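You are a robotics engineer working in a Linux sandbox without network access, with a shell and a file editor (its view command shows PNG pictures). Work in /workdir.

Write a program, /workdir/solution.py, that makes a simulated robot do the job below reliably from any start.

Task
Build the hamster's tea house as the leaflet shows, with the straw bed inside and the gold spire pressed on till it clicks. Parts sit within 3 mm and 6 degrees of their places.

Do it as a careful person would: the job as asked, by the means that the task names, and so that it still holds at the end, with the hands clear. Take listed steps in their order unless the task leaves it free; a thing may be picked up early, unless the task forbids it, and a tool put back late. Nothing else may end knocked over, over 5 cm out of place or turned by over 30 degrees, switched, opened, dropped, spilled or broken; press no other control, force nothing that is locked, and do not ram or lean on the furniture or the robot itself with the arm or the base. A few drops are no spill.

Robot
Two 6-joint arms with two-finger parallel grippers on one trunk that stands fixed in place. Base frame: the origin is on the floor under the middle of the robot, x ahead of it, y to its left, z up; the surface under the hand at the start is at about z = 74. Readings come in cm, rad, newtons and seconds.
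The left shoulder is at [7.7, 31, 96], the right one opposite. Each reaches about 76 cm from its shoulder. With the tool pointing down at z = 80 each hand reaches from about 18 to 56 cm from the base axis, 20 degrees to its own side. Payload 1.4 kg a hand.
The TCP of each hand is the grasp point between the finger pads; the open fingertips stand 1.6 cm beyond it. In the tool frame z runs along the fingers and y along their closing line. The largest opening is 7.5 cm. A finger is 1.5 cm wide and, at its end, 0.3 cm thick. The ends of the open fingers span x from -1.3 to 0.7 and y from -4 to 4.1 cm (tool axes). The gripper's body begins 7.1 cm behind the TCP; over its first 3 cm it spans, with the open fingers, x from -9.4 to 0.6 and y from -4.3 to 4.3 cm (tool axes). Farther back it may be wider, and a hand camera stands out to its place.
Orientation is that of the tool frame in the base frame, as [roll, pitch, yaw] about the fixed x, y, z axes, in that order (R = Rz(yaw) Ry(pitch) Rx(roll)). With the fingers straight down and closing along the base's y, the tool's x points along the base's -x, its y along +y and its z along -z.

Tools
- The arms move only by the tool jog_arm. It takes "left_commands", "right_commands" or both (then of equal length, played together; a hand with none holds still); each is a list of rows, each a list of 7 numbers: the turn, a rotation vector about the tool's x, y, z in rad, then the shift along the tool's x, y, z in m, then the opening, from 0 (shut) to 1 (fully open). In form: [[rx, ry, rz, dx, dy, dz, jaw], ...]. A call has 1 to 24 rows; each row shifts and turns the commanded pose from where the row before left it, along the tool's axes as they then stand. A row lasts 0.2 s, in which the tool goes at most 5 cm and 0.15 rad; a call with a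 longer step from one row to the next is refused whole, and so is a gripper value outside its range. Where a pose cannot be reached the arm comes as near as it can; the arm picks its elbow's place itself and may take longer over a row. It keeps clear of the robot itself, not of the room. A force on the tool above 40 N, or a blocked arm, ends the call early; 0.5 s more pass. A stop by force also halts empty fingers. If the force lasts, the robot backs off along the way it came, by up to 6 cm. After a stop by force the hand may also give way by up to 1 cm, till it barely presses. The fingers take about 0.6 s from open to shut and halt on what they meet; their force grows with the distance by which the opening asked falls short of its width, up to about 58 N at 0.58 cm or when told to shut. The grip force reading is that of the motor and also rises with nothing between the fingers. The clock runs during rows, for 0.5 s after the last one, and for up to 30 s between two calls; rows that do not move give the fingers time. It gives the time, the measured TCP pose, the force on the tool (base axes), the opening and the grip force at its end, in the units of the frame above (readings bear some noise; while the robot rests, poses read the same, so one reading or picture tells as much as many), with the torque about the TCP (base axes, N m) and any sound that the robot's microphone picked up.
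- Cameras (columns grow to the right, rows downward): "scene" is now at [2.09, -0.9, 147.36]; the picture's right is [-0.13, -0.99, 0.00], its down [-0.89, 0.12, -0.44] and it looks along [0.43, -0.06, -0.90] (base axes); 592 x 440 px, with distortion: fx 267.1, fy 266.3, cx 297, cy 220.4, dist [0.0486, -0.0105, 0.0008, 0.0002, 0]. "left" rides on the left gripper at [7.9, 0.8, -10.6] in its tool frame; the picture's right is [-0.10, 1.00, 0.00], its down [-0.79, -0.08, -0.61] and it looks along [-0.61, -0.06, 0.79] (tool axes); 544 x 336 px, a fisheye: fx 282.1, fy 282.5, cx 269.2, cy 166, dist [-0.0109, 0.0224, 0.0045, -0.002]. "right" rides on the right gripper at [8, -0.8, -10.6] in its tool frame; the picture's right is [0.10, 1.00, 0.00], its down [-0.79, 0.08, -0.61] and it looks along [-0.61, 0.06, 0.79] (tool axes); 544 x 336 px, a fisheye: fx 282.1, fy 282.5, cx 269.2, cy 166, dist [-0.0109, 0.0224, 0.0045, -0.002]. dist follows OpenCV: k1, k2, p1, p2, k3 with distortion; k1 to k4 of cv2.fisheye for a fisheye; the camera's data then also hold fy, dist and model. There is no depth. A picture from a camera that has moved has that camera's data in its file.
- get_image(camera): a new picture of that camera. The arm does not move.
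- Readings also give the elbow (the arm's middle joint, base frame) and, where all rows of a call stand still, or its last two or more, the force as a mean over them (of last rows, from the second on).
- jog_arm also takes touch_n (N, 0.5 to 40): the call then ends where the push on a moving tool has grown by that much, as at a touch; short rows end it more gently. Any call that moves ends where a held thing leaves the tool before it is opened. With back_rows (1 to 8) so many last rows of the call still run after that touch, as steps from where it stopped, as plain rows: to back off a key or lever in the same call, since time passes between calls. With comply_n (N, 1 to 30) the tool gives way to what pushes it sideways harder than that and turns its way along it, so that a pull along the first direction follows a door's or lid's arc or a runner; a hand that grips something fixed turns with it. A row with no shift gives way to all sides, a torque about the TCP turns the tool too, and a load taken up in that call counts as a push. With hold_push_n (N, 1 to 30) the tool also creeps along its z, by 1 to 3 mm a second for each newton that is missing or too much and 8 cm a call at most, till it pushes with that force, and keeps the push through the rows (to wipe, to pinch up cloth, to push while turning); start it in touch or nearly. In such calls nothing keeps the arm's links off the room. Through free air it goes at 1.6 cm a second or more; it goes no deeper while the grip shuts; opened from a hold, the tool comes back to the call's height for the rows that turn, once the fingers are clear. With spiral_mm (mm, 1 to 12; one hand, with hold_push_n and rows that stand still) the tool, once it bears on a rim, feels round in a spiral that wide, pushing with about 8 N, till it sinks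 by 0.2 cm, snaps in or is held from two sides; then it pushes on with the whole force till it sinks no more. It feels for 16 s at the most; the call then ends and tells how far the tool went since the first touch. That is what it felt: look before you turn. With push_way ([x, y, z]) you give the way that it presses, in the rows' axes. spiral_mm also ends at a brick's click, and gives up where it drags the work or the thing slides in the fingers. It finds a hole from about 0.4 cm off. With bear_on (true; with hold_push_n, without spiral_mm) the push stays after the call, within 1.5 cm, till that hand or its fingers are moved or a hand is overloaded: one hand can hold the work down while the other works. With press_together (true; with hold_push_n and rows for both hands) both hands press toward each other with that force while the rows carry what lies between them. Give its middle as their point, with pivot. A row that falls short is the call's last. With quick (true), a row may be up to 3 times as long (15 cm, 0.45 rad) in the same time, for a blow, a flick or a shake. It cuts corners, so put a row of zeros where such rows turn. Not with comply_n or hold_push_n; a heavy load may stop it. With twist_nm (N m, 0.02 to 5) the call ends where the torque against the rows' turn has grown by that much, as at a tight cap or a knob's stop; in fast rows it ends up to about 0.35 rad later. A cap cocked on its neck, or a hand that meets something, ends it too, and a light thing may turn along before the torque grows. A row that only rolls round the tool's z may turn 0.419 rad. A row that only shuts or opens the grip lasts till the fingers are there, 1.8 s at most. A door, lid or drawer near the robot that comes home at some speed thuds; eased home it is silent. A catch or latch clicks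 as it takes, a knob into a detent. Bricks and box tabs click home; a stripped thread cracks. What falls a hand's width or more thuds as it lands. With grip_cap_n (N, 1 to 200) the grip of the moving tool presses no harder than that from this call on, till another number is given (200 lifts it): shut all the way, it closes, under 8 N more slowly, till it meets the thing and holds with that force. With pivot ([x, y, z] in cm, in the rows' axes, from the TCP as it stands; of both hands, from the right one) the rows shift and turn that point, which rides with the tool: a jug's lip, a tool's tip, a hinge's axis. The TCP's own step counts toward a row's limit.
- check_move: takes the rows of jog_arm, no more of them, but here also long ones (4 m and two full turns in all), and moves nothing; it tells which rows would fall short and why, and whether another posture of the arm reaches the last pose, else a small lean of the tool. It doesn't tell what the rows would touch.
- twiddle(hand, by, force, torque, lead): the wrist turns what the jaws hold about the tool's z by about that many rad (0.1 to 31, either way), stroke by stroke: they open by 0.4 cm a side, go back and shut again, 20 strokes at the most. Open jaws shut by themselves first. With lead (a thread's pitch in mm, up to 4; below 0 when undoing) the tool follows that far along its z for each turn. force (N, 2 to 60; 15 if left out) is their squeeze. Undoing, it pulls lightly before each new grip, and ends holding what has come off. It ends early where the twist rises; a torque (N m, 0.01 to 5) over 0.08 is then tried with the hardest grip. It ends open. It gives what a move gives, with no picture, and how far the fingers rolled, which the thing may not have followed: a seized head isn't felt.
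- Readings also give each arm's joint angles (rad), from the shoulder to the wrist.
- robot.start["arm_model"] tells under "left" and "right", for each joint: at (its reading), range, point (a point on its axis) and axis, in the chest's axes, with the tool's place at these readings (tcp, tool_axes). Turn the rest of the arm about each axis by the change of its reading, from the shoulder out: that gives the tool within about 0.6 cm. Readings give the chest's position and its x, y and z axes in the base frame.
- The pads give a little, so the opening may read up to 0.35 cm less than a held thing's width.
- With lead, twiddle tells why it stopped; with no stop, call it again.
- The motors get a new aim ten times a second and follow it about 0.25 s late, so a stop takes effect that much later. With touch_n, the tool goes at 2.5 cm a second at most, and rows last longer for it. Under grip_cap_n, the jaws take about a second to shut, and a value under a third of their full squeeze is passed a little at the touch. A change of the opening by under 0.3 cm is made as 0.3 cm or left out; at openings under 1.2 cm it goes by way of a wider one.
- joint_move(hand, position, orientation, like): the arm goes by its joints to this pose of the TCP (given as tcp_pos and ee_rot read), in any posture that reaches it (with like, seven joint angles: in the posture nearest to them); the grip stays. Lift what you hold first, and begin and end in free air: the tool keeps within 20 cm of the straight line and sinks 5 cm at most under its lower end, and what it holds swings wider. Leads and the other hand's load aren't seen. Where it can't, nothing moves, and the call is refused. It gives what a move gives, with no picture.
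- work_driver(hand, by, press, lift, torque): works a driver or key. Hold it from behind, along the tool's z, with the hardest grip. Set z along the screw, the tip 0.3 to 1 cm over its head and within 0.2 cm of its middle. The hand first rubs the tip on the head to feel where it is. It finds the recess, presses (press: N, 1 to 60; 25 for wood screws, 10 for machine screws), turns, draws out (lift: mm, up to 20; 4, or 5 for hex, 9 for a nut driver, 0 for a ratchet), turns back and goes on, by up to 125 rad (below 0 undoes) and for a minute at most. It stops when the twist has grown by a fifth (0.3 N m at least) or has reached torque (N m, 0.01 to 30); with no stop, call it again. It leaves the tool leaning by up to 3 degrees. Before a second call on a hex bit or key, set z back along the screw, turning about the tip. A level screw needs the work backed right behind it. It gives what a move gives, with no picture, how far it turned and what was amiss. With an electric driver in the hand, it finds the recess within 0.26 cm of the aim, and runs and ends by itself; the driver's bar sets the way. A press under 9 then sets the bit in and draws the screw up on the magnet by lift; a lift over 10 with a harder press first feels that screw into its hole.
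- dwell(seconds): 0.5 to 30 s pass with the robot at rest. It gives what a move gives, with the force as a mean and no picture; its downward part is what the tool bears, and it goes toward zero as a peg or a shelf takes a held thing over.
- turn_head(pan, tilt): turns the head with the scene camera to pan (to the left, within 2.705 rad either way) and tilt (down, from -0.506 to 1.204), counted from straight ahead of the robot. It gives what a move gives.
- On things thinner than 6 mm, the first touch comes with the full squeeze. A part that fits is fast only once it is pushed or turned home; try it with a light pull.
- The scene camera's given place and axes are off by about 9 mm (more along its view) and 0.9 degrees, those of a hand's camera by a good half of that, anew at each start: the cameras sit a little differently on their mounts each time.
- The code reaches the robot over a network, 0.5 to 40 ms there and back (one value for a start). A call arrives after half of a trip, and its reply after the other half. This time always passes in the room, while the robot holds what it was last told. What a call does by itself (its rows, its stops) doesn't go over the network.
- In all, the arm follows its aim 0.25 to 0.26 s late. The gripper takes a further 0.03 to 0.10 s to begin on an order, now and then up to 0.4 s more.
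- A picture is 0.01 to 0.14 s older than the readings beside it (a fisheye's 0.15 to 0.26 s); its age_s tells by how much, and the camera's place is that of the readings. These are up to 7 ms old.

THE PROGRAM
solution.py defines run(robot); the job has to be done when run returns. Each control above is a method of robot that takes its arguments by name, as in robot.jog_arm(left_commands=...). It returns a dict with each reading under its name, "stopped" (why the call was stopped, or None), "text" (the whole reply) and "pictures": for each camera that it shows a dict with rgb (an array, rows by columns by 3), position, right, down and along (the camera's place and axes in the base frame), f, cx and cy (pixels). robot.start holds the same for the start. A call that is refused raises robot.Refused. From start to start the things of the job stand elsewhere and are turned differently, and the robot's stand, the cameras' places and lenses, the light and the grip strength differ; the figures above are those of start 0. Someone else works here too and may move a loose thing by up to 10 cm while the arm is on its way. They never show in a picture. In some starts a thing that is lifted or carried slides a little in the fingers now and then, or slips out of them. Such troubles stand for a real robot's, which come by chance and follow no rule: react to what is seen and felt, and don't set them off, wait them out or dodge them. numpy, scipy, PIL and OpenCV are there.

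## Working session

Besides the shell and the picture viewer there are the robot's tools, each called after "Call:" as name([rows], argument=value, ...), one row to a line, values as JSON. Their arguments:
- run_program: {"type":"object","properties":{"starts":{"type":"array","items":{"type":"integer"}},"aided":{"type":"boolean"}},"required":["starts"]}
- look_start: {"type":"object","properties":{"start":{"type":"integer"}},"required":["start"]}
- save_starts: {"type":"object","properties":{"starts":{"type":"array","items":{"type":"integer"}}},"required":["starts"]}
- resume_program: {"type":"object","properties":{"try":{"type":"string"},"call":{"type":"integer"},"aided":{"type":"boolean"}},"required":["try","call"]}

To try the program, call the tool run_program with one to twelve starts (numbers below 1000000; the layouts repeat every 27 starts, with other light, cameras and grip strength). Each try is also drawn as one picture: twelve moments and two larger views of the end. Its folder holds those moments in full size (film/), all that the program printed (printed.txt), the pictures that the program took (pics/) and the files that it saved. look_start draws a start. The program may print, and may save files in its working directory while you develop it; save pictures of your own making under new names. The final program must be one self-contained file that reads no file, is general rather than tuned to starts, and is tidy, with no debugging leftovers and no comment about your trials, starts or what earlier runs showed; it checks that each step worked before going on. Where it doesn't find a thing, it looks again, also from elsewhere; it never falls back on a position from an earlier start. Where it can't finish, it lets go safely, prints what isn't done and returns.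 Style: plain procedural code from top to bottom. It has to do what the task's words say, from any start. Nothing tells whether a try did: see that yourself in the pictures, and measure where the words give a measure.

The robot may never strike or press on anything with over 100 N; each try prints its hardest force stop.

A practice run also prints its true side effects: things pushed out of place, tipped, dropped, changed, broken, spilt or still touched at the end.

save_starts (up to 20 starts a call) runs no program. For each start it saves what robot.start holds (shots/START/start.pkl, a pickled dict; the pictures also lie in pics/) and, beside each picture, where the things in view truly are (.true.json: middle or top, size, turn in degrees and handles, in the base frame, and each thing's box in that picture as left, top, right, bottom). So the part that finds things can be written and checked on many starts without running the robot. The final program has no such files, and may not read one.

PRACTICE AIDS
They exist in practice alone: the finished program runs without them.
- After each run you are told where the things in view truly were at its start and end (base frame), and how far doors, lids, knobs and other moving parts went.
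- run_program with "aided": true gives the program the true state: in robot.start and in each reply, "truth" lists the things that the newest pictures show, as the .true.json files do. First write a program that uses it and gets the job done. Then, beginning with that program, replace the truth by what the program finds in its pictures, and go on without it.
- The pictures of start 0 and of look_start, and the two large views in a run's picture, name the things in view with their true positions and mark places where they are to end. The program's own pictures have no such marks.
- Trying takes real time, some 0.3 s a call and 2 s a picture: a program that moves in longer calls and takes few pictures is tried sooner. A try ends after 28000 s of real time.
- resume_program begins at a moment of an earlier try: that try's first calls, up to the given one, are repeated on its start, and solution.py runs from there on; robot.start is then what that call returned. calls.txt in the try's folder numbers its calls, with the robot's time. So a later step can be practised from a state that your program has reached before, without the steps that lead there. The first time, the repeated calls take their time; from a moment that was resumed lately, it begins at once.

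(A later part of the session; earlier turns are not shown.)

```bash
cd /workdir && cat src/p1_geo.py src/p2_vis.py src/p3_kit.py
```

```text
"""Builds the hamster's tea house.

Lengths are in cm. The board's frame has its origin on the mat under the middle of the house's floor, x away from
the robot and z up. Cameras and parts are located by fitting the edges of the kit's solids to the pictures.
"""
import cv2
import numpy as np
from scipy.ndimage import gaussian_filter1d
from scipy.spatial import ConvexHull
from scipy.spatial.distance import cdist
from scipy.spatial.transform import Rotation

X, Y, Z = np.eye(3)
DOWN = np.diag([-1.0, 1, -1])
S = {}  # the robot, its arms and what is known of the things on the table


# ---------------------------------------------------------------- turns and the arms' geometry

def rotm(turn):
    angle = np.linalg.norm(turn) + 1e-12
    x, y, z = np.asarray(turn) / angle
    cross = np.array([[0, -z, y], [z, 0, -x], [-y, x, 0]])
    return np.eye(3) + np.sin(angle) * cross + (1 - np.cos(angle)) * cross @ cross


def rotv(R):
    return Rotation.from_matrix(R).as_rotvec()


def rx(a):
    return np.array([[1, 0, 0], [0, np.cos(a), -np.sin(a)], [0, np.sin(a), np.cos(a)]])


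def ry(a):
    return np.array([[np.cos(a), 0, np.sin(a)], [0, 1, 0], [-np.sin(a), 0, np.cos(a)]])


def rz(a):
    return np.array([[np.cos(a), -np.sin(a), 0], [np.sin(a), np.cos(a), 0], [0, 0, 1]])


def unit(vector):
    return vector / (np.linalg.norm(vector) + 1e-12)


def degrees_between(a, b):
    return np.degrees(np.arccos(np.clip(unit(a) @ unit(b), -1, 1)))


def chain(outer, inner):
    """The pose (R, t) that is `inner` in the frame of `outer`."""
    return outer[0] @ inner[0], inner[1] @ outer[0].T + outer[1]


def undo(pose):
    return pose[0].T, -pose[0].T @ pose[1]


def lifted(pose, height):
    return pose[0], pose[1] + height * Z


UPPER, FORE, CRANK, WRIST, TIP = 26.4, np.hypot(24.5, 6), np.arctan2(6, 24.5), 7.4, np.array([4.4, 0, 16.63])
Q_LOW = np.array([-2.5, -1.5, 0.45, -1.53, -1.5, -2.05])
Q_HIGH = np.array([2.5, 2.05, 3.0, 1.53, 1.5, 2.05])


def links(q):
    """Shoulder, elbow, the two wrist joints and the TCP from the arm's foot, with the wrist's and the tool's axes."""
    pan = rz(q[0])
    shoulder = 2 * pan[:, 0]
    elbow = shoulder + UPPER * pan @ ry(q[1])[:, 2]
    pitch_joint = elbow + FORE * pan @ ry(q[1] + q[2] - CRANK)[:, 2]
    wrist = pan @ ry(q[1] + q[2] + q[3] - np.pi)
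    yaw_joint = pitch_joint - WRIST * wrist[:, 2]
    R = wrist @ rx(q[4]) @ rz(q[5]) @ DOWN
    return shoulder, elbow, pitch_joint, yaw_joint, yaw_joint + R @ TIP, wrist, R


def forward(q):
    *_, t, _, R = links(q)
    return R, t


def inverse(R, t):
    """Joint angles for a tool pose, or for many, and how much farther the arm could stretch."""
    x, y, z = (t - R @ TIP).T
    pan, turn = np.arctan2(y, x), (R @ DOWN).T
    ahead, aside = np.cos(pan) * turn[:, 0] + np.sin(pan) * turn[:, 1], np.cos(pan) * turn[:, 1] - np.sin(pan) * turn[:, 0]
    pitch = np.arctan2(ahead[2], turn[2, 2])
    out, up = np.hypot(x, y) - 2 + WRIST * np.sin(pitch), z + WRIST * np.cos(pitch)
    span = np.hypot(out, up)
    elbow = np.arccos(np.clip((span ** 2 - UPPER ** 2 - FORE ** 2) / (2 * UPPER * FORE), -1, 1))
    lean = np.arctan2(out, up) - np.arctan2(FORE * np.sin(elbow), UPPER + FORE * np.cos(elbow))
    q = [pan, lean, elbow + CRANK, pitch + np.pi - lean - elbow - CRANK,
         -np.arcsin(np.clip(aside[2], -1, 1)), np.arctan2(aside[0], aside[1])]
    return np.array(q).T, UPPER + FORE - span


# ---------------------------------------------------------------- solids and rays

ANY, GREEN, WOOD, RED, DARK, GREY, GOLD, STRAW, BROWN, MOSS, WHITE, HAND = range(12)


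def box(x0, x1, y0, y1, z0, z1):
    return np.array([[x, y, z] for x in (x0, x1) for y in (y0, y1) for z in (z0, z1)], float)


def stack(*levels, at=(0, 0)):
    """Corners of a solid with rectangular sections (half x, half y, z)."""
    return np.array([[at[0] + i * a, at[1] + j * b, z] for a, b, z in levels for i in (-1, 1) for j in (-1, 1)], float)


def lathe(*levels, at=(0, 0), n=16):
    """Corners of a solid with round sections (radius, z)."""
    turn = (np.arange(n) + 0.5) * 2 * np.pi / n
    return np.array([[at[0] + r * np.cos(a), at[1] + r * np.sin(a), z] for r, z in levels for a in turn])


def shape(pieces):
    """Planes and edges of convex pieces (corners, colour); a colour may be given per axis."""
    planes, colours, edges, sides, first = [], [], [], [], 0
    for corners, colour in pieces:
        hull = ConvexHull(corners)
        eq = hull.equations
        face = np.argmax(np.abs(eq[:, None] - eq[None]).max(2) < 1e-4, axis=1)
        own = eq[np.unique(face)]
        planes.append(own)
        colours.append(np.broadcast_to(colour, 3)[np.abs(own[:, :3]).argmax(1)])
        for i, near in enumerate(hull.neighbors):
            for k, j in enumerate(near):
                if face[i] < face[j]:
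                    edges.append(np.delete(hull.simplices[i], k) + first)
                    sides.append([eq[i, :3], eq[j, :3]])
        first += len(corners)
    return dict(points=np.vstack([corners for corners, _ in pieces]), edges=np.array(edges), sides=np.array(sides),
                planes=planes, colours=colours, faces=np.vstack(planes), first=np.cumsum([0] + [len(p) for p in planes[:-1]]),
                lo=np.array([c.min(0) for c, _ in pieces]), hi=np.array([c.max(0) for c, _ in pieces]))


def outside(model, points):
    """How far at least each point lies outside a model."""
    beyond = points @ model['faces'][:, :3].T + model['faces'][:, 3]
    return np.maximum.reduceat(beyond, model['first'], axis=1).min(1)


def skin(model, spacing):
    """Points spread over a model's edges and faces."""
    points = [np.linspace(a, b, int(np.linalg.norm(b - a) / spacing) + 2) for a, b in model['points'][model['edges']]]
    for lo, hi, planes in zip(model['lo'], model['hi'], model['planes']):
        grid = np.meshgrid(*[np.linspace(a, b, int((b - a) / spacing) + 2) for a, b in zip(lo, hi)])
        grid = np.stack(grid, -1).reshape(-1, 3)
        depth = (grid @ planes[:, :3].T + planes[:, 3]).max(1)
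        points.append(grid[(depth < 1e-6) & (depth > -0.7 * spacing)])
    points = np.vstack(points)
    return points[np.unique(np.round(points / (0.6 * spacing)), axis=0, return_index=True)[1]]


def node(R=None, t=(0, 0, 0), model=None, parent=None):
    """A thing or a camera with its pose, in the board's frame or in its parent's."""
    return dict(R=np.eye(3) if R is None else np.array(R), t=np.array(t, float), model=model, parent=parent)


def world(thing):
    own = thing['R'], thing['t']
    return own if thing['parent'] is None else chain(world(thing['parent']), own)


def attach(thing, parent):
    """Makes a thing ride on another, or on none, without moving it."""
    thing['R'], thing['t'] = world(thing) if parent is None else chain(undo(world(parent)), world(thing))
    thing['parent'] = parent


def slab(eye, rays, lo, hi):
    """Which rays pass through which boxes."""
    with np.errstate(divide='ignore', invalid='ignore'):
        a, b = (lo - eye)[None] / rays[:, None], (hi - eye)[None] / rays[:, None]
    return np.maximum(np.minimum(a, b).max(2), 0) <= np.maximum(a, b).min(2)


def cast(things, eye, rays):
    """Distance, colour, normal and thing's number of what each ray meets first."""
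    far, colour = np.full(len(rays), 1e3), np.zeros(len(rays), int)
    normal, which = np.zeros((len(rays), 3)), np.full(len(rays), -1)
    for number, thing in enumerate(things):
        R, t = world(thing)
        m, e, d = thing['model'], (eye - t) @ R, rays @ R
        near = np.flatnonzero(slab(e, d, m['lo'].min(0)[None], m['hi'].max(0)[None])[:, 0])
        through = slab(e, d[near], m['lo'], m['hi'])
        for k in np.flatnonzero(through.any(0)):
            i, planes = near[through[:, k]], m['planes'][k]
            slope = d[i] @ planes[:, :3].T + 1e-12
            reach = -(planes[:, :3] @ e + planes[:, 3]) / slope
            enter = np.where(slope < 0, reach, -1e9)
            face, dist = enter.argmax(1), enter.max(1)
            hit = (dist > 0) & (dist <= np.where(slope > 0, reach, 1e9).min(1)) & (dist < far[i])
            i, face = i[hit], face[hit]
            far[i], colour[i], which[i] = dist[hit], m['colours'][k][face], number
            normal[i] = planes[face, :3] @ R.T
    return far, colour, normal, which


# ---------------------------------------------------------------- cameras and colours

def bend(lens, angle):
    """Picture radius, in focal lengths, of a ray at this angle from the camera's axis."""
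    k = lens['dist']
    if lens['model'] == 'fisheye':
        return angle * (1 + k[0] * angle ** 2 + k[1] * angle ** 4 + k[2] * angle ** 6 + k[3] * angle ** 8)
    r = np.tan(np.minimum(angle, 1.1))
    return r * (1 + k[0] * r ** 2 + k[1] * r ** 4)


def project(view, points):
    R, t = world(view)
    local, lens = (points - t) @ R, view['lens']
    r = np.hypot(local[..., 0], local[..., 1]) + 1e-9
    scale = bend(lens, np.minimum(np.arctan2(r, local[..., 2]), 1.5)) / r
    return local[..., :2] * scale[..., None] * [lens['f'], lens['fy']] + [lens['cx'], lens['cy']]


def rays_of(view, pixels):
    lens = view['lens']
    flat = (np.asarray(pixels, float) - [lens['cx'], lens['cy']]) / [lens['f'], lens['fy']]
    r = np.hypot(flat[..., 0], flat[..., 1]) + 1e-9
    table = np.linspace(0, 1.5 if lens['model'] == 'fisheye' else 1.1, 600)
    angle = np.interp(r, bend(lens, table), table)
    local = np.concatenate([flat * (np.sin(angle) / r)[..., None], np.cos(angle)[..., None]], -1)
    return local @ world(view)[0].T


def inside(view, pixels, margin=3):
    rows, columns = view['rgb'].shape[:2]
    return ((pixels >= margin) & (pixels <= [columns - 1 - margin, rows - 1 - margin])).all(-1)


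def lookup(image, pixels):
    pixels = pixels.astype(np.float32)
    return cv2.remap(image, pixels[..., 0], pixels[..., 1], cv2.INTER_LINEAR, borderMode=cv2.BORDER_REPLICATE)


def ramp(value, zero, one):
    return np.clip((value - zero) / (one - zero), 0, 1)


def colour_maps(rgb):
    """How well each pixel fits each of the kit's colours, from 0 to 1."""
    r, g, b = np.moveaxis(cv2.GaussianBlur(rgb, (0, 0), 0.7), 2, 0)
    warm, blue, light = np.log((r + 8) / (g + 8)), np.log((b + 8) / (g + 8)), np.maximum(r, g)
    maps = np.zeros((HAND + 1,) + r.shape, np.float32)
    maps[GREEN] = ramp(warm, -0.07, -0.18) * ramp(blue, -0.62, -0.45)
    maps[WOOD] = ramp(warm, -0.06, 0.03) * ramp(warm, 0.62, 0.42) * ramp(blue, -0.12, -0.25) * ramp(light, 35, 75)
    maps[RED] = ramp(warm, 0.5, 0.9)
    maps[DARK] = ramp(light, 100, 45) * (1 - maps[GREEN])
    maps[GREY] = ramp(np.abs(warm - 0.04), 0.25, 0.13) * ramp(np.abs(blue), 0.35, 0.2) * ramp(light, 190, 150)
    maps[GOLD] = ramp(-blue - warm, 0.4, 0.68) * np.maximum(ramp(warm, 0.1, 0.2), ramp(blue, -0.7, -1.05)) * ramp(warm, 0.8, 0.6)
    maps[STRAW] = ramp(blue, -0.45, -0.65) * ramp(warm + 0.35 * blue, -0.04, -0.12) * ramp(warm, -0.25, -0.12)
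    maps[BROWN] = ramp(warm, 0.3, 0.5) * ramp(warm, 1.2, 0.9)
    maps[MOSS] = ramp(warm, -0.15, -0.35) * ramp(blue, -0.35, -0.55)
    maps[WHITE] = ramp(blue, -0.22, -0.12) * ramp(light, 100, 140)
    maps[HAND] = ramp(light, 105, 70) * ramp(warm, -0.25, -0.1) * ramp(warm, 0.7, 0.5)
    return maps


# ---------------------------------------------------------------- fitting edges

def outline(view, things, wanted, spacing=4.0):
    """Points on the visible edges of the wanted things, with their normals in the picture and the colours beside them."""
    eye, parts = world(view)[1], []
    for number, thing in enumerate(things):
        if not any(thing is w for w in wanted):
            continue
        R, t = world(thing)
        m = thing['model']
        a, b = (m['points'][m['edges'][:, k]] @ R.T + t for k in (0, 1))
        facing = np.einsum('ekc,ec->ek', m['sides'] @ R.T, eye - a) > 0
        sharp = (m['sides'][:, 0] * m['sides'][:, 1]).sum(1) < 0.88
        seen = np.flatnonzero(facing.any(1) & (sharp | ~facing.all(1)))
        curve = project(view, a[seen, None] + (b - a)[seen, None] * np.linspace(0, 1, 5)[:, None])
        length = np.linalg.norm(np.diff(curve, axis=1), axis=2).sum(1)
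        count = np.where(length > 1.5, np.clip(np.round(length / spacing), 1, 60), 0).astype(int)
        edge = np.repeat(seen, count)
        share = (np.arange(count.sum()) - np.repeat(np.cumsum(count) - count, count) + 0.5) / np.repeat(count, count)
        parts.append((a[edge] + (b - a)[edge] * share[:, None], (b - a)[edge], np.full(len(edge), number), edge, share))
    point, along, number, edge, share = (np.concatenate(column) for column in zip(*parts))
    pixel = project(view, point)
    tangent = project(view, point + along * 1e-3) - pixel
    tangent /= np.linalg.norm(tangent, axis=1)[:, None] + 1e-12
    lines = dict(point=point, number=number, edge=edge, share=share, pixel=pixel, normal=tangent[:, ::-1] * [1, -1])
    lines = {key: value[inside(view, pixel, 4)] for key, value in lines.items()}
    steps = np.array([-0.4, 0.4, -1.8, 1.8, -4.5, 4.5])
    probes = lines['pixel'][:, None] + lines['normal'][:, None] * steps[:, None]
    far, colour, normal, which = cast(things, eye, rays_of(view, probes.reshape(-1, 2)))
    far, colour, which = (v.reshape(-1, 6) for v in (far, colour, which))
    normal = normal.reshape(-1, 6, 3)
    depth = np.linalg.norm(lines['point'] - eye, axis=1)[:, None]
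    own = (which[:, :2] == lines['number'][:, None]) & (np.abs(far[:, :2] - depth) < 0.25 + 0.01 * depth)
    differ = ((colour[:, 0] != colour[:, 1]) | ((normal[:, 0] * normal[:, 1]).sum(1) < 0.88)
              | (np.abs(far[:, 0] - far[:, 1]) > 0.5))
    held = np.array([thing['parent'] is not None for thing in things])[lines['number']]
    colour[:, :2] = np.where(held[:, None] & (colour[:, :2] == BROWN), colour[:, 2:4], colour[:, :2])  # a wall's thin rim
    keep = own.any(1) & (far[:, :2] > depth - 0.6).all(1) & differ & (colour[:, :2] == colour[:, 2:4]).all(1)
    keep &= (colour != HAND).all(1) | (own & (colour[:, :2] == HAND)).any(1)
    lines['colour'] = colour[:, :2]
    lines['faint'] = held & (np.sort(colour[:, :2]) == (ANY, WOOD)).all(1)  # wood that may be seen against the table's
    return {key: value[keep] for key, value in lines.items()}


def edge_scores(view, lines, reach):
    """For each line, how much each half-pixel step along it looks like its edge, and the edge's finer place there."""
    steps = np.arange(-2 * reach - 4, 2 * reach + 5) / 2
    normal = lines['normal'][:, None]
    pixels = lines['pixel'][:, None] + normal * steps[:, None]
    profile = sum(lookup(view['rgb'], pixels + normal[..., ::-1] * [k, -k]) for k in (-1, 0, 1)) / 3
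    profile = gaussian_filter1d(profile, 1.0, axis=1)
    slope = np.linalg.norm(profile[:, 2:] - profile[:, :-2], axis=2)
    before, here, after = slope[:, 2:-4], slope[:, 3:-3], slope[:, 4:-2]
    finer = steps[4:-4] + 0.25 * np.clip((before - after) / np.minimum(before - 2 * here + after, -1e-6), -1, 1)
< truncated 34 characters >nt'], 3, 1)[:, None] * here / (profile[:, 4:-4].max(2) + 25)
    strength = ramp(contrast, 0.03, 0.16) * (here >= before) * (here > after)
    change = np.zeros_like(here)
    for colour in range(1, HAND + 1):
        for side, sign in ((0, 1), (1, -1)):
            i = np.flatnonzero(lines['colour'][:, side] == colour)
            if len(i):
                fits = lookup(view['maps'][colour], pixels[i])
                change[i] += sign * (fits[:, :-8] - fits[:, 8:])
    change[(lines['colour'] != ANY).all(1)] *= 0.65
    change[lines['colour'][:, 0] == lines['colour'][:, 1]] = 0.15
    return strength * np.clip(change, 0.5 * lines['faint'][:, None], 1) * inside(view, pixels[:, 4:-4], 2), finer


def leeway(shift, turn):
    """The spread of a pose that may be off by so many cm and degrees along each axis."""
    return np.diag(np.r_[np.broadcast_to(shift, 3), np.radians(np.broadcast_to(turn, 3))])


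def loosen(thing, spread, pivot):
    """Lets a fit move a thing within a spread round a pivot, both given in its parent's frame."""
    thing['prior'], thing['step'] = (thing['R'], thing['t'], np.array(pivot, float), spread), np.zeros(6)
    thing['cover'] = spread @ spread.T
    return thing


def set_step(thing, step):
    R, t, pivot, spread = thing['prior']
    move = spread @ step
    turn = rotm(move[3:])
    thing['step'], thing['R'], thing['t'] = step, turn @ R, pivot + turn @ (t - pivot) + move[:3]


def carries(carrier, thing):
    return thing is not None and (thing is carrier or carries(carrier, thing['parent']))


def line_slopes(view, things, lines, free):
    """How far each line's edge moves in the picture for a step of each free thing."""
    pull = np.stack([((project(view, lines['point'] + 1e-3 * axis) - lines['pixel']) * lines['normal']).sum(1)
                     for axis in np.eye(3)], 1) * 1e3
    blocks = []
    for mover in free:
        R, t = world(mover['parent'] or node())
        _, _, pivot, spread = mover['prior']
        sign = np.array([carries(mover, thing) for thing in things], float)[lines['number']] - carries(mover, view)
        lever = lines['point'] - t - R @ (pivot + spread[:3] @ mover['step'])
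        blocks.append(sign[:, None] * np.hstack([pull @ R, np.cross(lever, pull) @ R]) @ spread)
    return np.hstack(blocks)


def gather(jobs, free, reach, spacing):
    """Edge evidence of all jobs (view, things in it, things to use)."""
    found = []
    for job, (view, things, wanted) in enumerate(jobs):
        lines = outline(view, things, wanted, spacing)
        if len(lines['point']):
            lines['score'], lines['finer'] = edge_scores(view, lines, reach)
            lines['slopes'] = line_slopes(view, things, lines, free)
            lines['job'] = np.full(len(lines['point']), job)
            found.append(lines)
    return {key: np.concatenate([lines[key] for lines in found]) for key in found[0]} if found else None


def search(lines, start, reach):
    """The step that brings most lines onto edges, by narrowing random trials."""
    dice = np.random.default_rng(0)
    pick = dice.permutation(np.flatnonzero(lines['colour'][:, 0] != lines['colour'][:, 1]))[:500]
    if len(pick) < 6:
        return np.zeros_like(start)
    slopes, rows = lines['slopes'][pick], np.arange(len(pick))
    size = len(start)
    mean = np.zeros(size)
    cover = np.linalg.inv(np.eye(size) + slopes.T @ slopes / len(pick) / (0.45 * reach) ** 2)
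    for blur in np.geomspace(max(reach / 5, 1.5), 1.0, 6):
        smooth = np.pad(gaussian_filter1d(lines['score'][pick], 2 * blur, axis=1, mode='constant'), ((0, 0), (1, 1)))
        smooth = np.minimum(smooth * 5 * blur, 1)
        trials = mean + dice.standard_normal((900, size)) @ np.linalg.cholesky(cover + 1e-9 * np.eye(size)).T
        at = np.clip(np.round(2 * (trials @ slopes.T + reach)) + 1, 0, smooth.shape[1] - 1).astype(int)
        merit = smooth[rows, at].mean(1) - 0.004 * ((trials + start) ** 2).sum(1)
        best = trials[np.argsort(-merit)[:45]]
        mean, cover = best.mean(0), 1.2 * np.cov(best.T) + 0.03 * cover
    return mean


def settle(lines, start, step, widths):
    """Weighted least squares onto the nearest good edge of each line."""
    slopes, rows = lines['slopes'], np.arange(len(lines['slopes']))
    for width in widths:
        miss = lines['finer'] - (slopes @ step)[:, None]
        weight = lines['score'] / (1 + (miss / width) ** 2) ** 2
        best = weight.argmax(1)
        weight = weight[rows, best] / max(width, 0.8) ** 2
        firm = slopes.T @ (slopes * weight[:, None]) + np.eye(len(start))
        step = np.linalg.solve(firm, slopes.T @ (weight * lines['finer'][rows, best]) - start)
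    lines['miss'] = lines['finer'][rows, best] - slopes @ step
    lines['weight'] = weight
    lines['met'] = (lines['score'][rows, best] > 0.2) & (np.abs(lines['miss']) < 1.2)
    lines['clear'] = lines['colour'][:, 0] != lines['colour'][:, 1]
    return step, firm


def fit(jobs, free, reach=12, spacing=4.0):
    """Moves the free things till the models' edges lie on the pictures'. Gives the lines of the last round."""
    lines = None
    for span in [r for r in (reach, reach // 2) if r > 5] + [4, 3]:
        lines = gather(jobs, free, span, spacing if span < 5 else 1.5 * spacing)
        if lines is None:
            break
        start = np.concatenate([thing['step'] for thing in free])
        step = search(lines, start, span) if span > 5 else np.zeros_like(start)
        step, firm = settle(lines, start, step, (2.5, 2, 1.5, 1.5) if span > 3 else (1.2, 1.0, 0.8, 0.8))
        cover = np.linalg.inv(firm)
        for k, thing in enumerate(free):
            set_step(thing, (start + step)[6 * k:6 * k + 6])
            thing['cover'] = thing['prior'][3] @ cover[6 * k:6 * k + 6, 6 * k:6 * k + 6] @ thing['prior'][3].T
    return lines


# ---------------------------------------------------------------- the kit

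SIGNS = (-1, 1)
MAT, TABLE_TOP, MAT_HEIGHT = (15.0, 39.0), -1.7, 75.7
POST_HOLDERS = [(11.8, 18 + 5.8 * k, 1.0) for k in range(4)]
PAPER_HOLDER, DOOR_HOLDER = (5.2, 30, 0), (-0.8, 21.5, 0)
WINDOW_HOLDERS, RAIL_HOLDERS = [(-8.2, 22.5, 0), (-8.2, 33.5, 0)], [(-2.5, -32.5, 0), (-8, -32.5, 0)]
FRONT, MIDDLE, BACK, SIDE, VERANDA, DECK = -2.7, 1.5, 5.7, 5.4, -6.7, 1.2


def hole(half, z, at):
    return stack((half, half, z - 0.01), (half, half, z + 0.003), at=at), DARK


def board_model():
    """The mat with the floor's jig and the parts' holders."""
    pieces = [(box(-MAT[0], MAT[0], -MAT[1], MAT[1], TABLE_TOP, 0), GREEN)]
    slots = ([(at, 4.2, 0.24) for at in (PAPER_HOLDER, DOOR_HOLDER)] + [(at, 2.5, 0.24) for at in WINDOW_HOLDERS]
             + [(at, 2.3, 0.35) for at in RAIL_HOLDERS])
    for s in SIGNS:
        pieces += [(box(s * 7.76, s * 8.94, -2.4, 2.4, 0, 1), WOOD), (box(-2.4, 2.4, s * 7.66, s * 8.84, 0, 1), WOOD)]
        for (x, y, _), half, gap in slots:
            pieces.append((box(x + s * gap, x + s * (gap + 0.5), y - half, y + half, 0, 1.07), WOOD))
    for at in POST_HOLDERS:
        pieces += [(stack((1.3, 1.3, 0), (1.3, 1.3, 0.96), at=at), WOOD), hole(0.5, 0.96, at)]
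    return shape(pieces)


def floor_model():
    pieces = [(box(-7.7, 7.7, -7.6, 7.6, 0, DECK), (DARK, DARK, WOOD))]
    for s in SIGNS:
        pieces += [hole(0.51, DECK, (x, s * SIDE)) for x in (FRONT, BACK)]
        pieces += [hole(0.32, DECK, (VERANDA, s * y)) for y in (3.3, 6.7)]
        pieces += [(box(MIDDLE + s * 2.3, MIDDLE + s * 2.7, -3.3, 3.3, DECK, 1.5), WOOD),
                   (box(MIDDLE - 2.3, MIDDLE + 2.3, s * 2.9, s * 3.3, DECK, 1.5), WOOD)]
    return shape(pieces)


def post_model():
    """A post stands on its shoulder, at z = 0."""
    corner = np.vstack([box(0.23, 0.9, 0.23, 0.9, 0, 6.9), box(0.37, 0.9, 0.37, 0.9, 6.9, 7.2)[1::2]])
    return shape([(corner * [i, j, 1], RED) for i in SIGNS for j in SIGNS]
                 + [(stack((0.5, 0.5, 0), (0.5, 0.5, 6.9), (0.36, 0.36, 7.2)), (ANY, ANY, RED)),
                    (lathe((0.3, 7.2), (0.3, 8.05), (0.18, 8.2)), WOOD),
                    (stack((0.46, 0.46, 0), (0.46, 0.46, -0.8), (0.3, 0.3, -1)), WOOD)])


def wall_model(half):
    return shape([(box(-0.18, 0.18, -half, half, 0, 7.1), (WOOD, BROWN, BROWN))])


def rail_model():
    return shape([(box(-0.3, 0.3, -2.3, 2.3, 2.83, 3.6), RED), (box(-0.18, 0.18, -1.4, 1.4, 1.7, 2.1), RED)]
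                 + [(stack((0.3, 0.3, 0), (0.3, 0.3, 2.83), at=(0, 1.7 * s)), RED) for s in SIGNS])


def wide_roof_model():
    return shape([(stack((6.9, 8.1, 0), (6.9, 8.1, 0.4), (5.4, 6.6, 1.2)), GREY),
                  (stack((2, 2, 1.2), (2, 2, 2.6), (1.8, 1.8, 2.9)), WOOD)]
                 + [(lathe((0.36, 1.19), (0.36, 1.203), at=(4.2 * i, SIDE * j), n=8), DARK) for i in SIGNS for j in SIGNS])


def storey_model():
    walls = [(box(2.04, 2.5, -2.5, 2.5, 0, 3.6) @ rz(k * np.pi / 2), RED) for k in range(4)]
    panes = [(box(2.49, 2.51, s * 0.14, s * 1.57, 0.88, 2.72) @ rz(k * np.pi / 2), ANY) for k in range(4) for s in SIGNS]
    return shape(walls + panes)


def top_roof_model():
    return shape([(stack((1.8, 1.8, 0), (2, 2, 0.2), (2, 2, 0.8)), ANY),
                  (stack((4.2, 4.2, 0.8), (4.2, 4.2, 1.1), (1.08, 1.08, 2.8)), GREY),
                  (lathe((0.92, 2.8), (0.92, 4.2)), RED), (lathe((0.31, 4.2), (0.31, 4.95), (0.2, 5.1)), WOOD)])


def spire_model():
    return shape([(lathe((0.75, 0), (0.75, 1.15), (0.43, 2.16), (0.03, 3.2)), GOLD)])


def bed_model():
    return shape([(box(-1.73, 1.73, -2.8, 2.8, 0.22, 1.2), STRAW), (stack((2, 2.6, 0), (2.2, 2.8, 0.22)), ANY)]
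                 + [(box(1.73 * s, 2.22 * s, -2.8, 2.8, 0.22, 1.2), MOSS) for s in SIGNS])


def holds_of(grips):
    """All ways for the tool to point at the grips: its turns in the part's frame, with each grip's point, width and dislike."""
    holds = []
    for point, axis, width, dislike in grips:
        for closing in (axis, -axis):
            for angle in np.radians(np.arange(0, 360, 7.5)):
                along = rotm(closing * angle) @ (X if axis[2] else -Z)
                holds.append((np.array([np.cross(closing, along), closing, along]).T, point, width, dislike))
    return [np.array(column, float) for column in zip(*holds)]


def kind(name, model, colour, turns, bites, grips, rests, holders=(), entry=0.0, rocks=(), pins=0.0):
    """A sort of part, which looks alike in so many turns about its z and meets a seat first at its own height `entry`.
    A grip is a point, a closing axis, a width and a dislike; the fingertips reach beyond the point by one of the bites.
    A rest is a way to lie on the table, with its number of like turns. Holders are seats where it can wait.
    Let go at one of the tilts in `rocks`, it settles upright. Beside its seat's mouth, `pins` may stand this high."""
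    lo, hi = model['lo'].min(0), model['hi'].max(0)
    return dict(name=name, model=model, colour=colour, turns=turns, bites=bites, holds=holds_of(grips), rests=rests,
                holders=[(np.eye(3), np.array(at, float)) for at in holders], entry=entry * Z, rocks=rocks, pins=pins,
                skin=skin(model, 0.8), sole=skin(model, np.linalg.norm(hi - lo) / 28),
                middle=(lo + hi) / 2, radius=np.linalg.norm(hi - lo) / 2, span=hi[:2].max())


def wall_kind(half):
    grips = [((0, y, 6.2), X, 0.36, abs(y) / 5) for y in np.linspace(1.7 - half, half - 1.7, 5)]
    return kind('wall', wall_model(half), WOOD, 2, (1.2,), grips, SLENDER,
                [PAPER_HOLDER, DOOR_HOLDER] + WINDOW_HOLDERS, pins=1.0)


UPRIGHT, LYING = np.eye(3), ry(np.pi / 2)
SLENDER = [(LYING, 1), (UPRIGHT, 2)]  # it may land on its feet, but it is only ever stood up in a holder
POST_HOLES = [(BACK, -SIDE, DECK), (FRONT, -SIDE, DECK), (BACK, SIDE, DECK), (FRONT, SIDE, DECK)]
BED = kind('bed', bed_model(), STRAW, 2, (0.45, 0.3, 0.15),
           [((0, y, 1.0), X, 4.4, abs(y) / 2) for y in (0, -1.1, 1.1, -2, 2)]
           + [((x, 0, 1.0), Y, 5.6, abs(x) / 2) for x in (0, -0.8, 0.8, -1.5, 1.5)], [(UPRIGHT, 2)],
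           rocks=[0.6 * X, 0.6 * Y])
POST = kind('post', post_model(), RED, 4, (1.5, 0.6), [((0, 0, 5.4), axis, 1.8, 0) for axis in (X, Y)], SLENDER,
            POST_HOLDERS + POST_HOLES, entry=-1.0)
LONG_WALL, SHORT_WALL = wall_kind(4.85), wall_kind(3.65)
RAIL = kind('railing', rail_model(), RED, 2, (1.0, 0.6), [((0, 0, 3.2), X, 0.6, 0), ((0, 0, 3.2), Y, 4.6, 2)], SLENDER,
            RAIL_HOLDERS)
WIDE_ROOF = kind('wide roof', wide_roof_model(), GREY, 2, (0.7, 0.5, 0.3), [((0, 0, 2.3), axis, 4.0, 0) for axis in (X, Y)],
                 [(UPRIGHT, 2)], entry=0.65)
STOREY = kind('storey', storey_model(), RED, 4, (1.2, 0.6), [((0, 0, 2.2), axis, 5.0, 0) for axis in (X, Y)],
              [(UPRIGHT, 4), (LYING, 1)], rocks=[0.26 * Y])
TOP_ROOF = kind('pointed roof', top_roof_model(), GREY, 4, (0.6, 0.45, 0.3),
                [((0, 0, 3.7), rz(k * np.pi / 8)[0], 1.8, 0) for k in range(8)], [(UPRIGHT, 4)])
SPIRE = kind('spire', spire_model(), GOLD, 12, (0.55, 0.4, 0.25),
             [((0, 0, 0.9), rz(k * np.pi / 6)[1], 1.5, 0) for k in range(6)],
             [(UPRIGHT, 12), (ry(1.88), 1), (LYING, 1)], rocks=[0.35 * Y])

TABLE = shape([(box(-19, 62, -70, 60, -5, TABLE_TOP), ANY)])
ROOM_WALL = shape([(box(-80, 80, -90, -67, -2, 90), ANY)])
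LEAFLET = shape([(np.array([[x + k, y, z] for y in (-21.2, 21.2) for x, z in ((0, 0), (15.1, 26)) for k in (0, 0.3)]), WHITE)])
HOUSE = shape([(box(FRONT - 1, BACK + 1, -SIDE - 1, SIDE + 1, 0, 18), ANY), (box(-7, MIDDLE + 6.9, -8.1, 8.1, 0, 9), ANY)])
# The trunk and the head's mast in the robot's frame, with the margin that the arms keep from them.
TRUNK = shape([(box(-30, 17.7, -43, 43, 50, 91.5), ANY), (box(-30, 6, -7, 7, 50, 150), ANY)])
CHEST = shape([(box(-30, 14.7, -41, 41, 50, 89.7), HAND)])


def leaflet_space(half):
    """The space that the leaning leaflet and its stand take up."""
    return shape([(np.array([[x, y, z] for y in (-half, half) for x, z in ((-0.6, 0), (14.5, 27), (25, 27), (25, 0))]), ANY)])


def finger_model(*levels, side):
    """A finger from sections (front x, back x, thickness, z) in the tool's frame, with the jaws shut."""
    sections = [[[x, 0, z], [back, 0, z], [x, side * thick, z], [back, side * thick / 2, z]] for x, back, thick, z in levels]
    return shape([(np.array(a + b), HAND) for a, b in zip(sections, sections[1:])])


FINGER_END = 1.55
FINGERS = [finger_model((0.58, -0.68, 0.27, FINGER_END), (0.74, -2.8, 0.63, -1.41), (1.05, -5.1, 1.82, -5.1), side=s)
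           for s in SIGNS]
KNUCKLES = [finger_model((1, -7, 1.9, -5.1), (1, -9.2, 2.3, -5.8), (1, -9.2, 2.3, -6.7), side=s) for s in SIGNS]
WEB = finger_model((-1, -2.1, 0.8, -0.1), (-2, -3.7, 1.4, -1.8), (-3, -5.4, 2, -3), (-4, -9.3, 2.6, -4.5), (-4, -9.3, 2.6, -5.5), side=1)
PALM = shape([(box(-9.3, 0.6, -4.3, 4.3, -8.7, -6.7), HAND), (lathe((3, -8.7), (3, -19), at=(-4.4, 0), n=8), HAND)])
FINGER_SKIN = np.vstack([skin(FINGERS[1], 0.5), skin(KNUCKLES[1], 1.2), skin(WEB, 0.9)])
PALM_SKIN = skin(PALM, 1.5)
```

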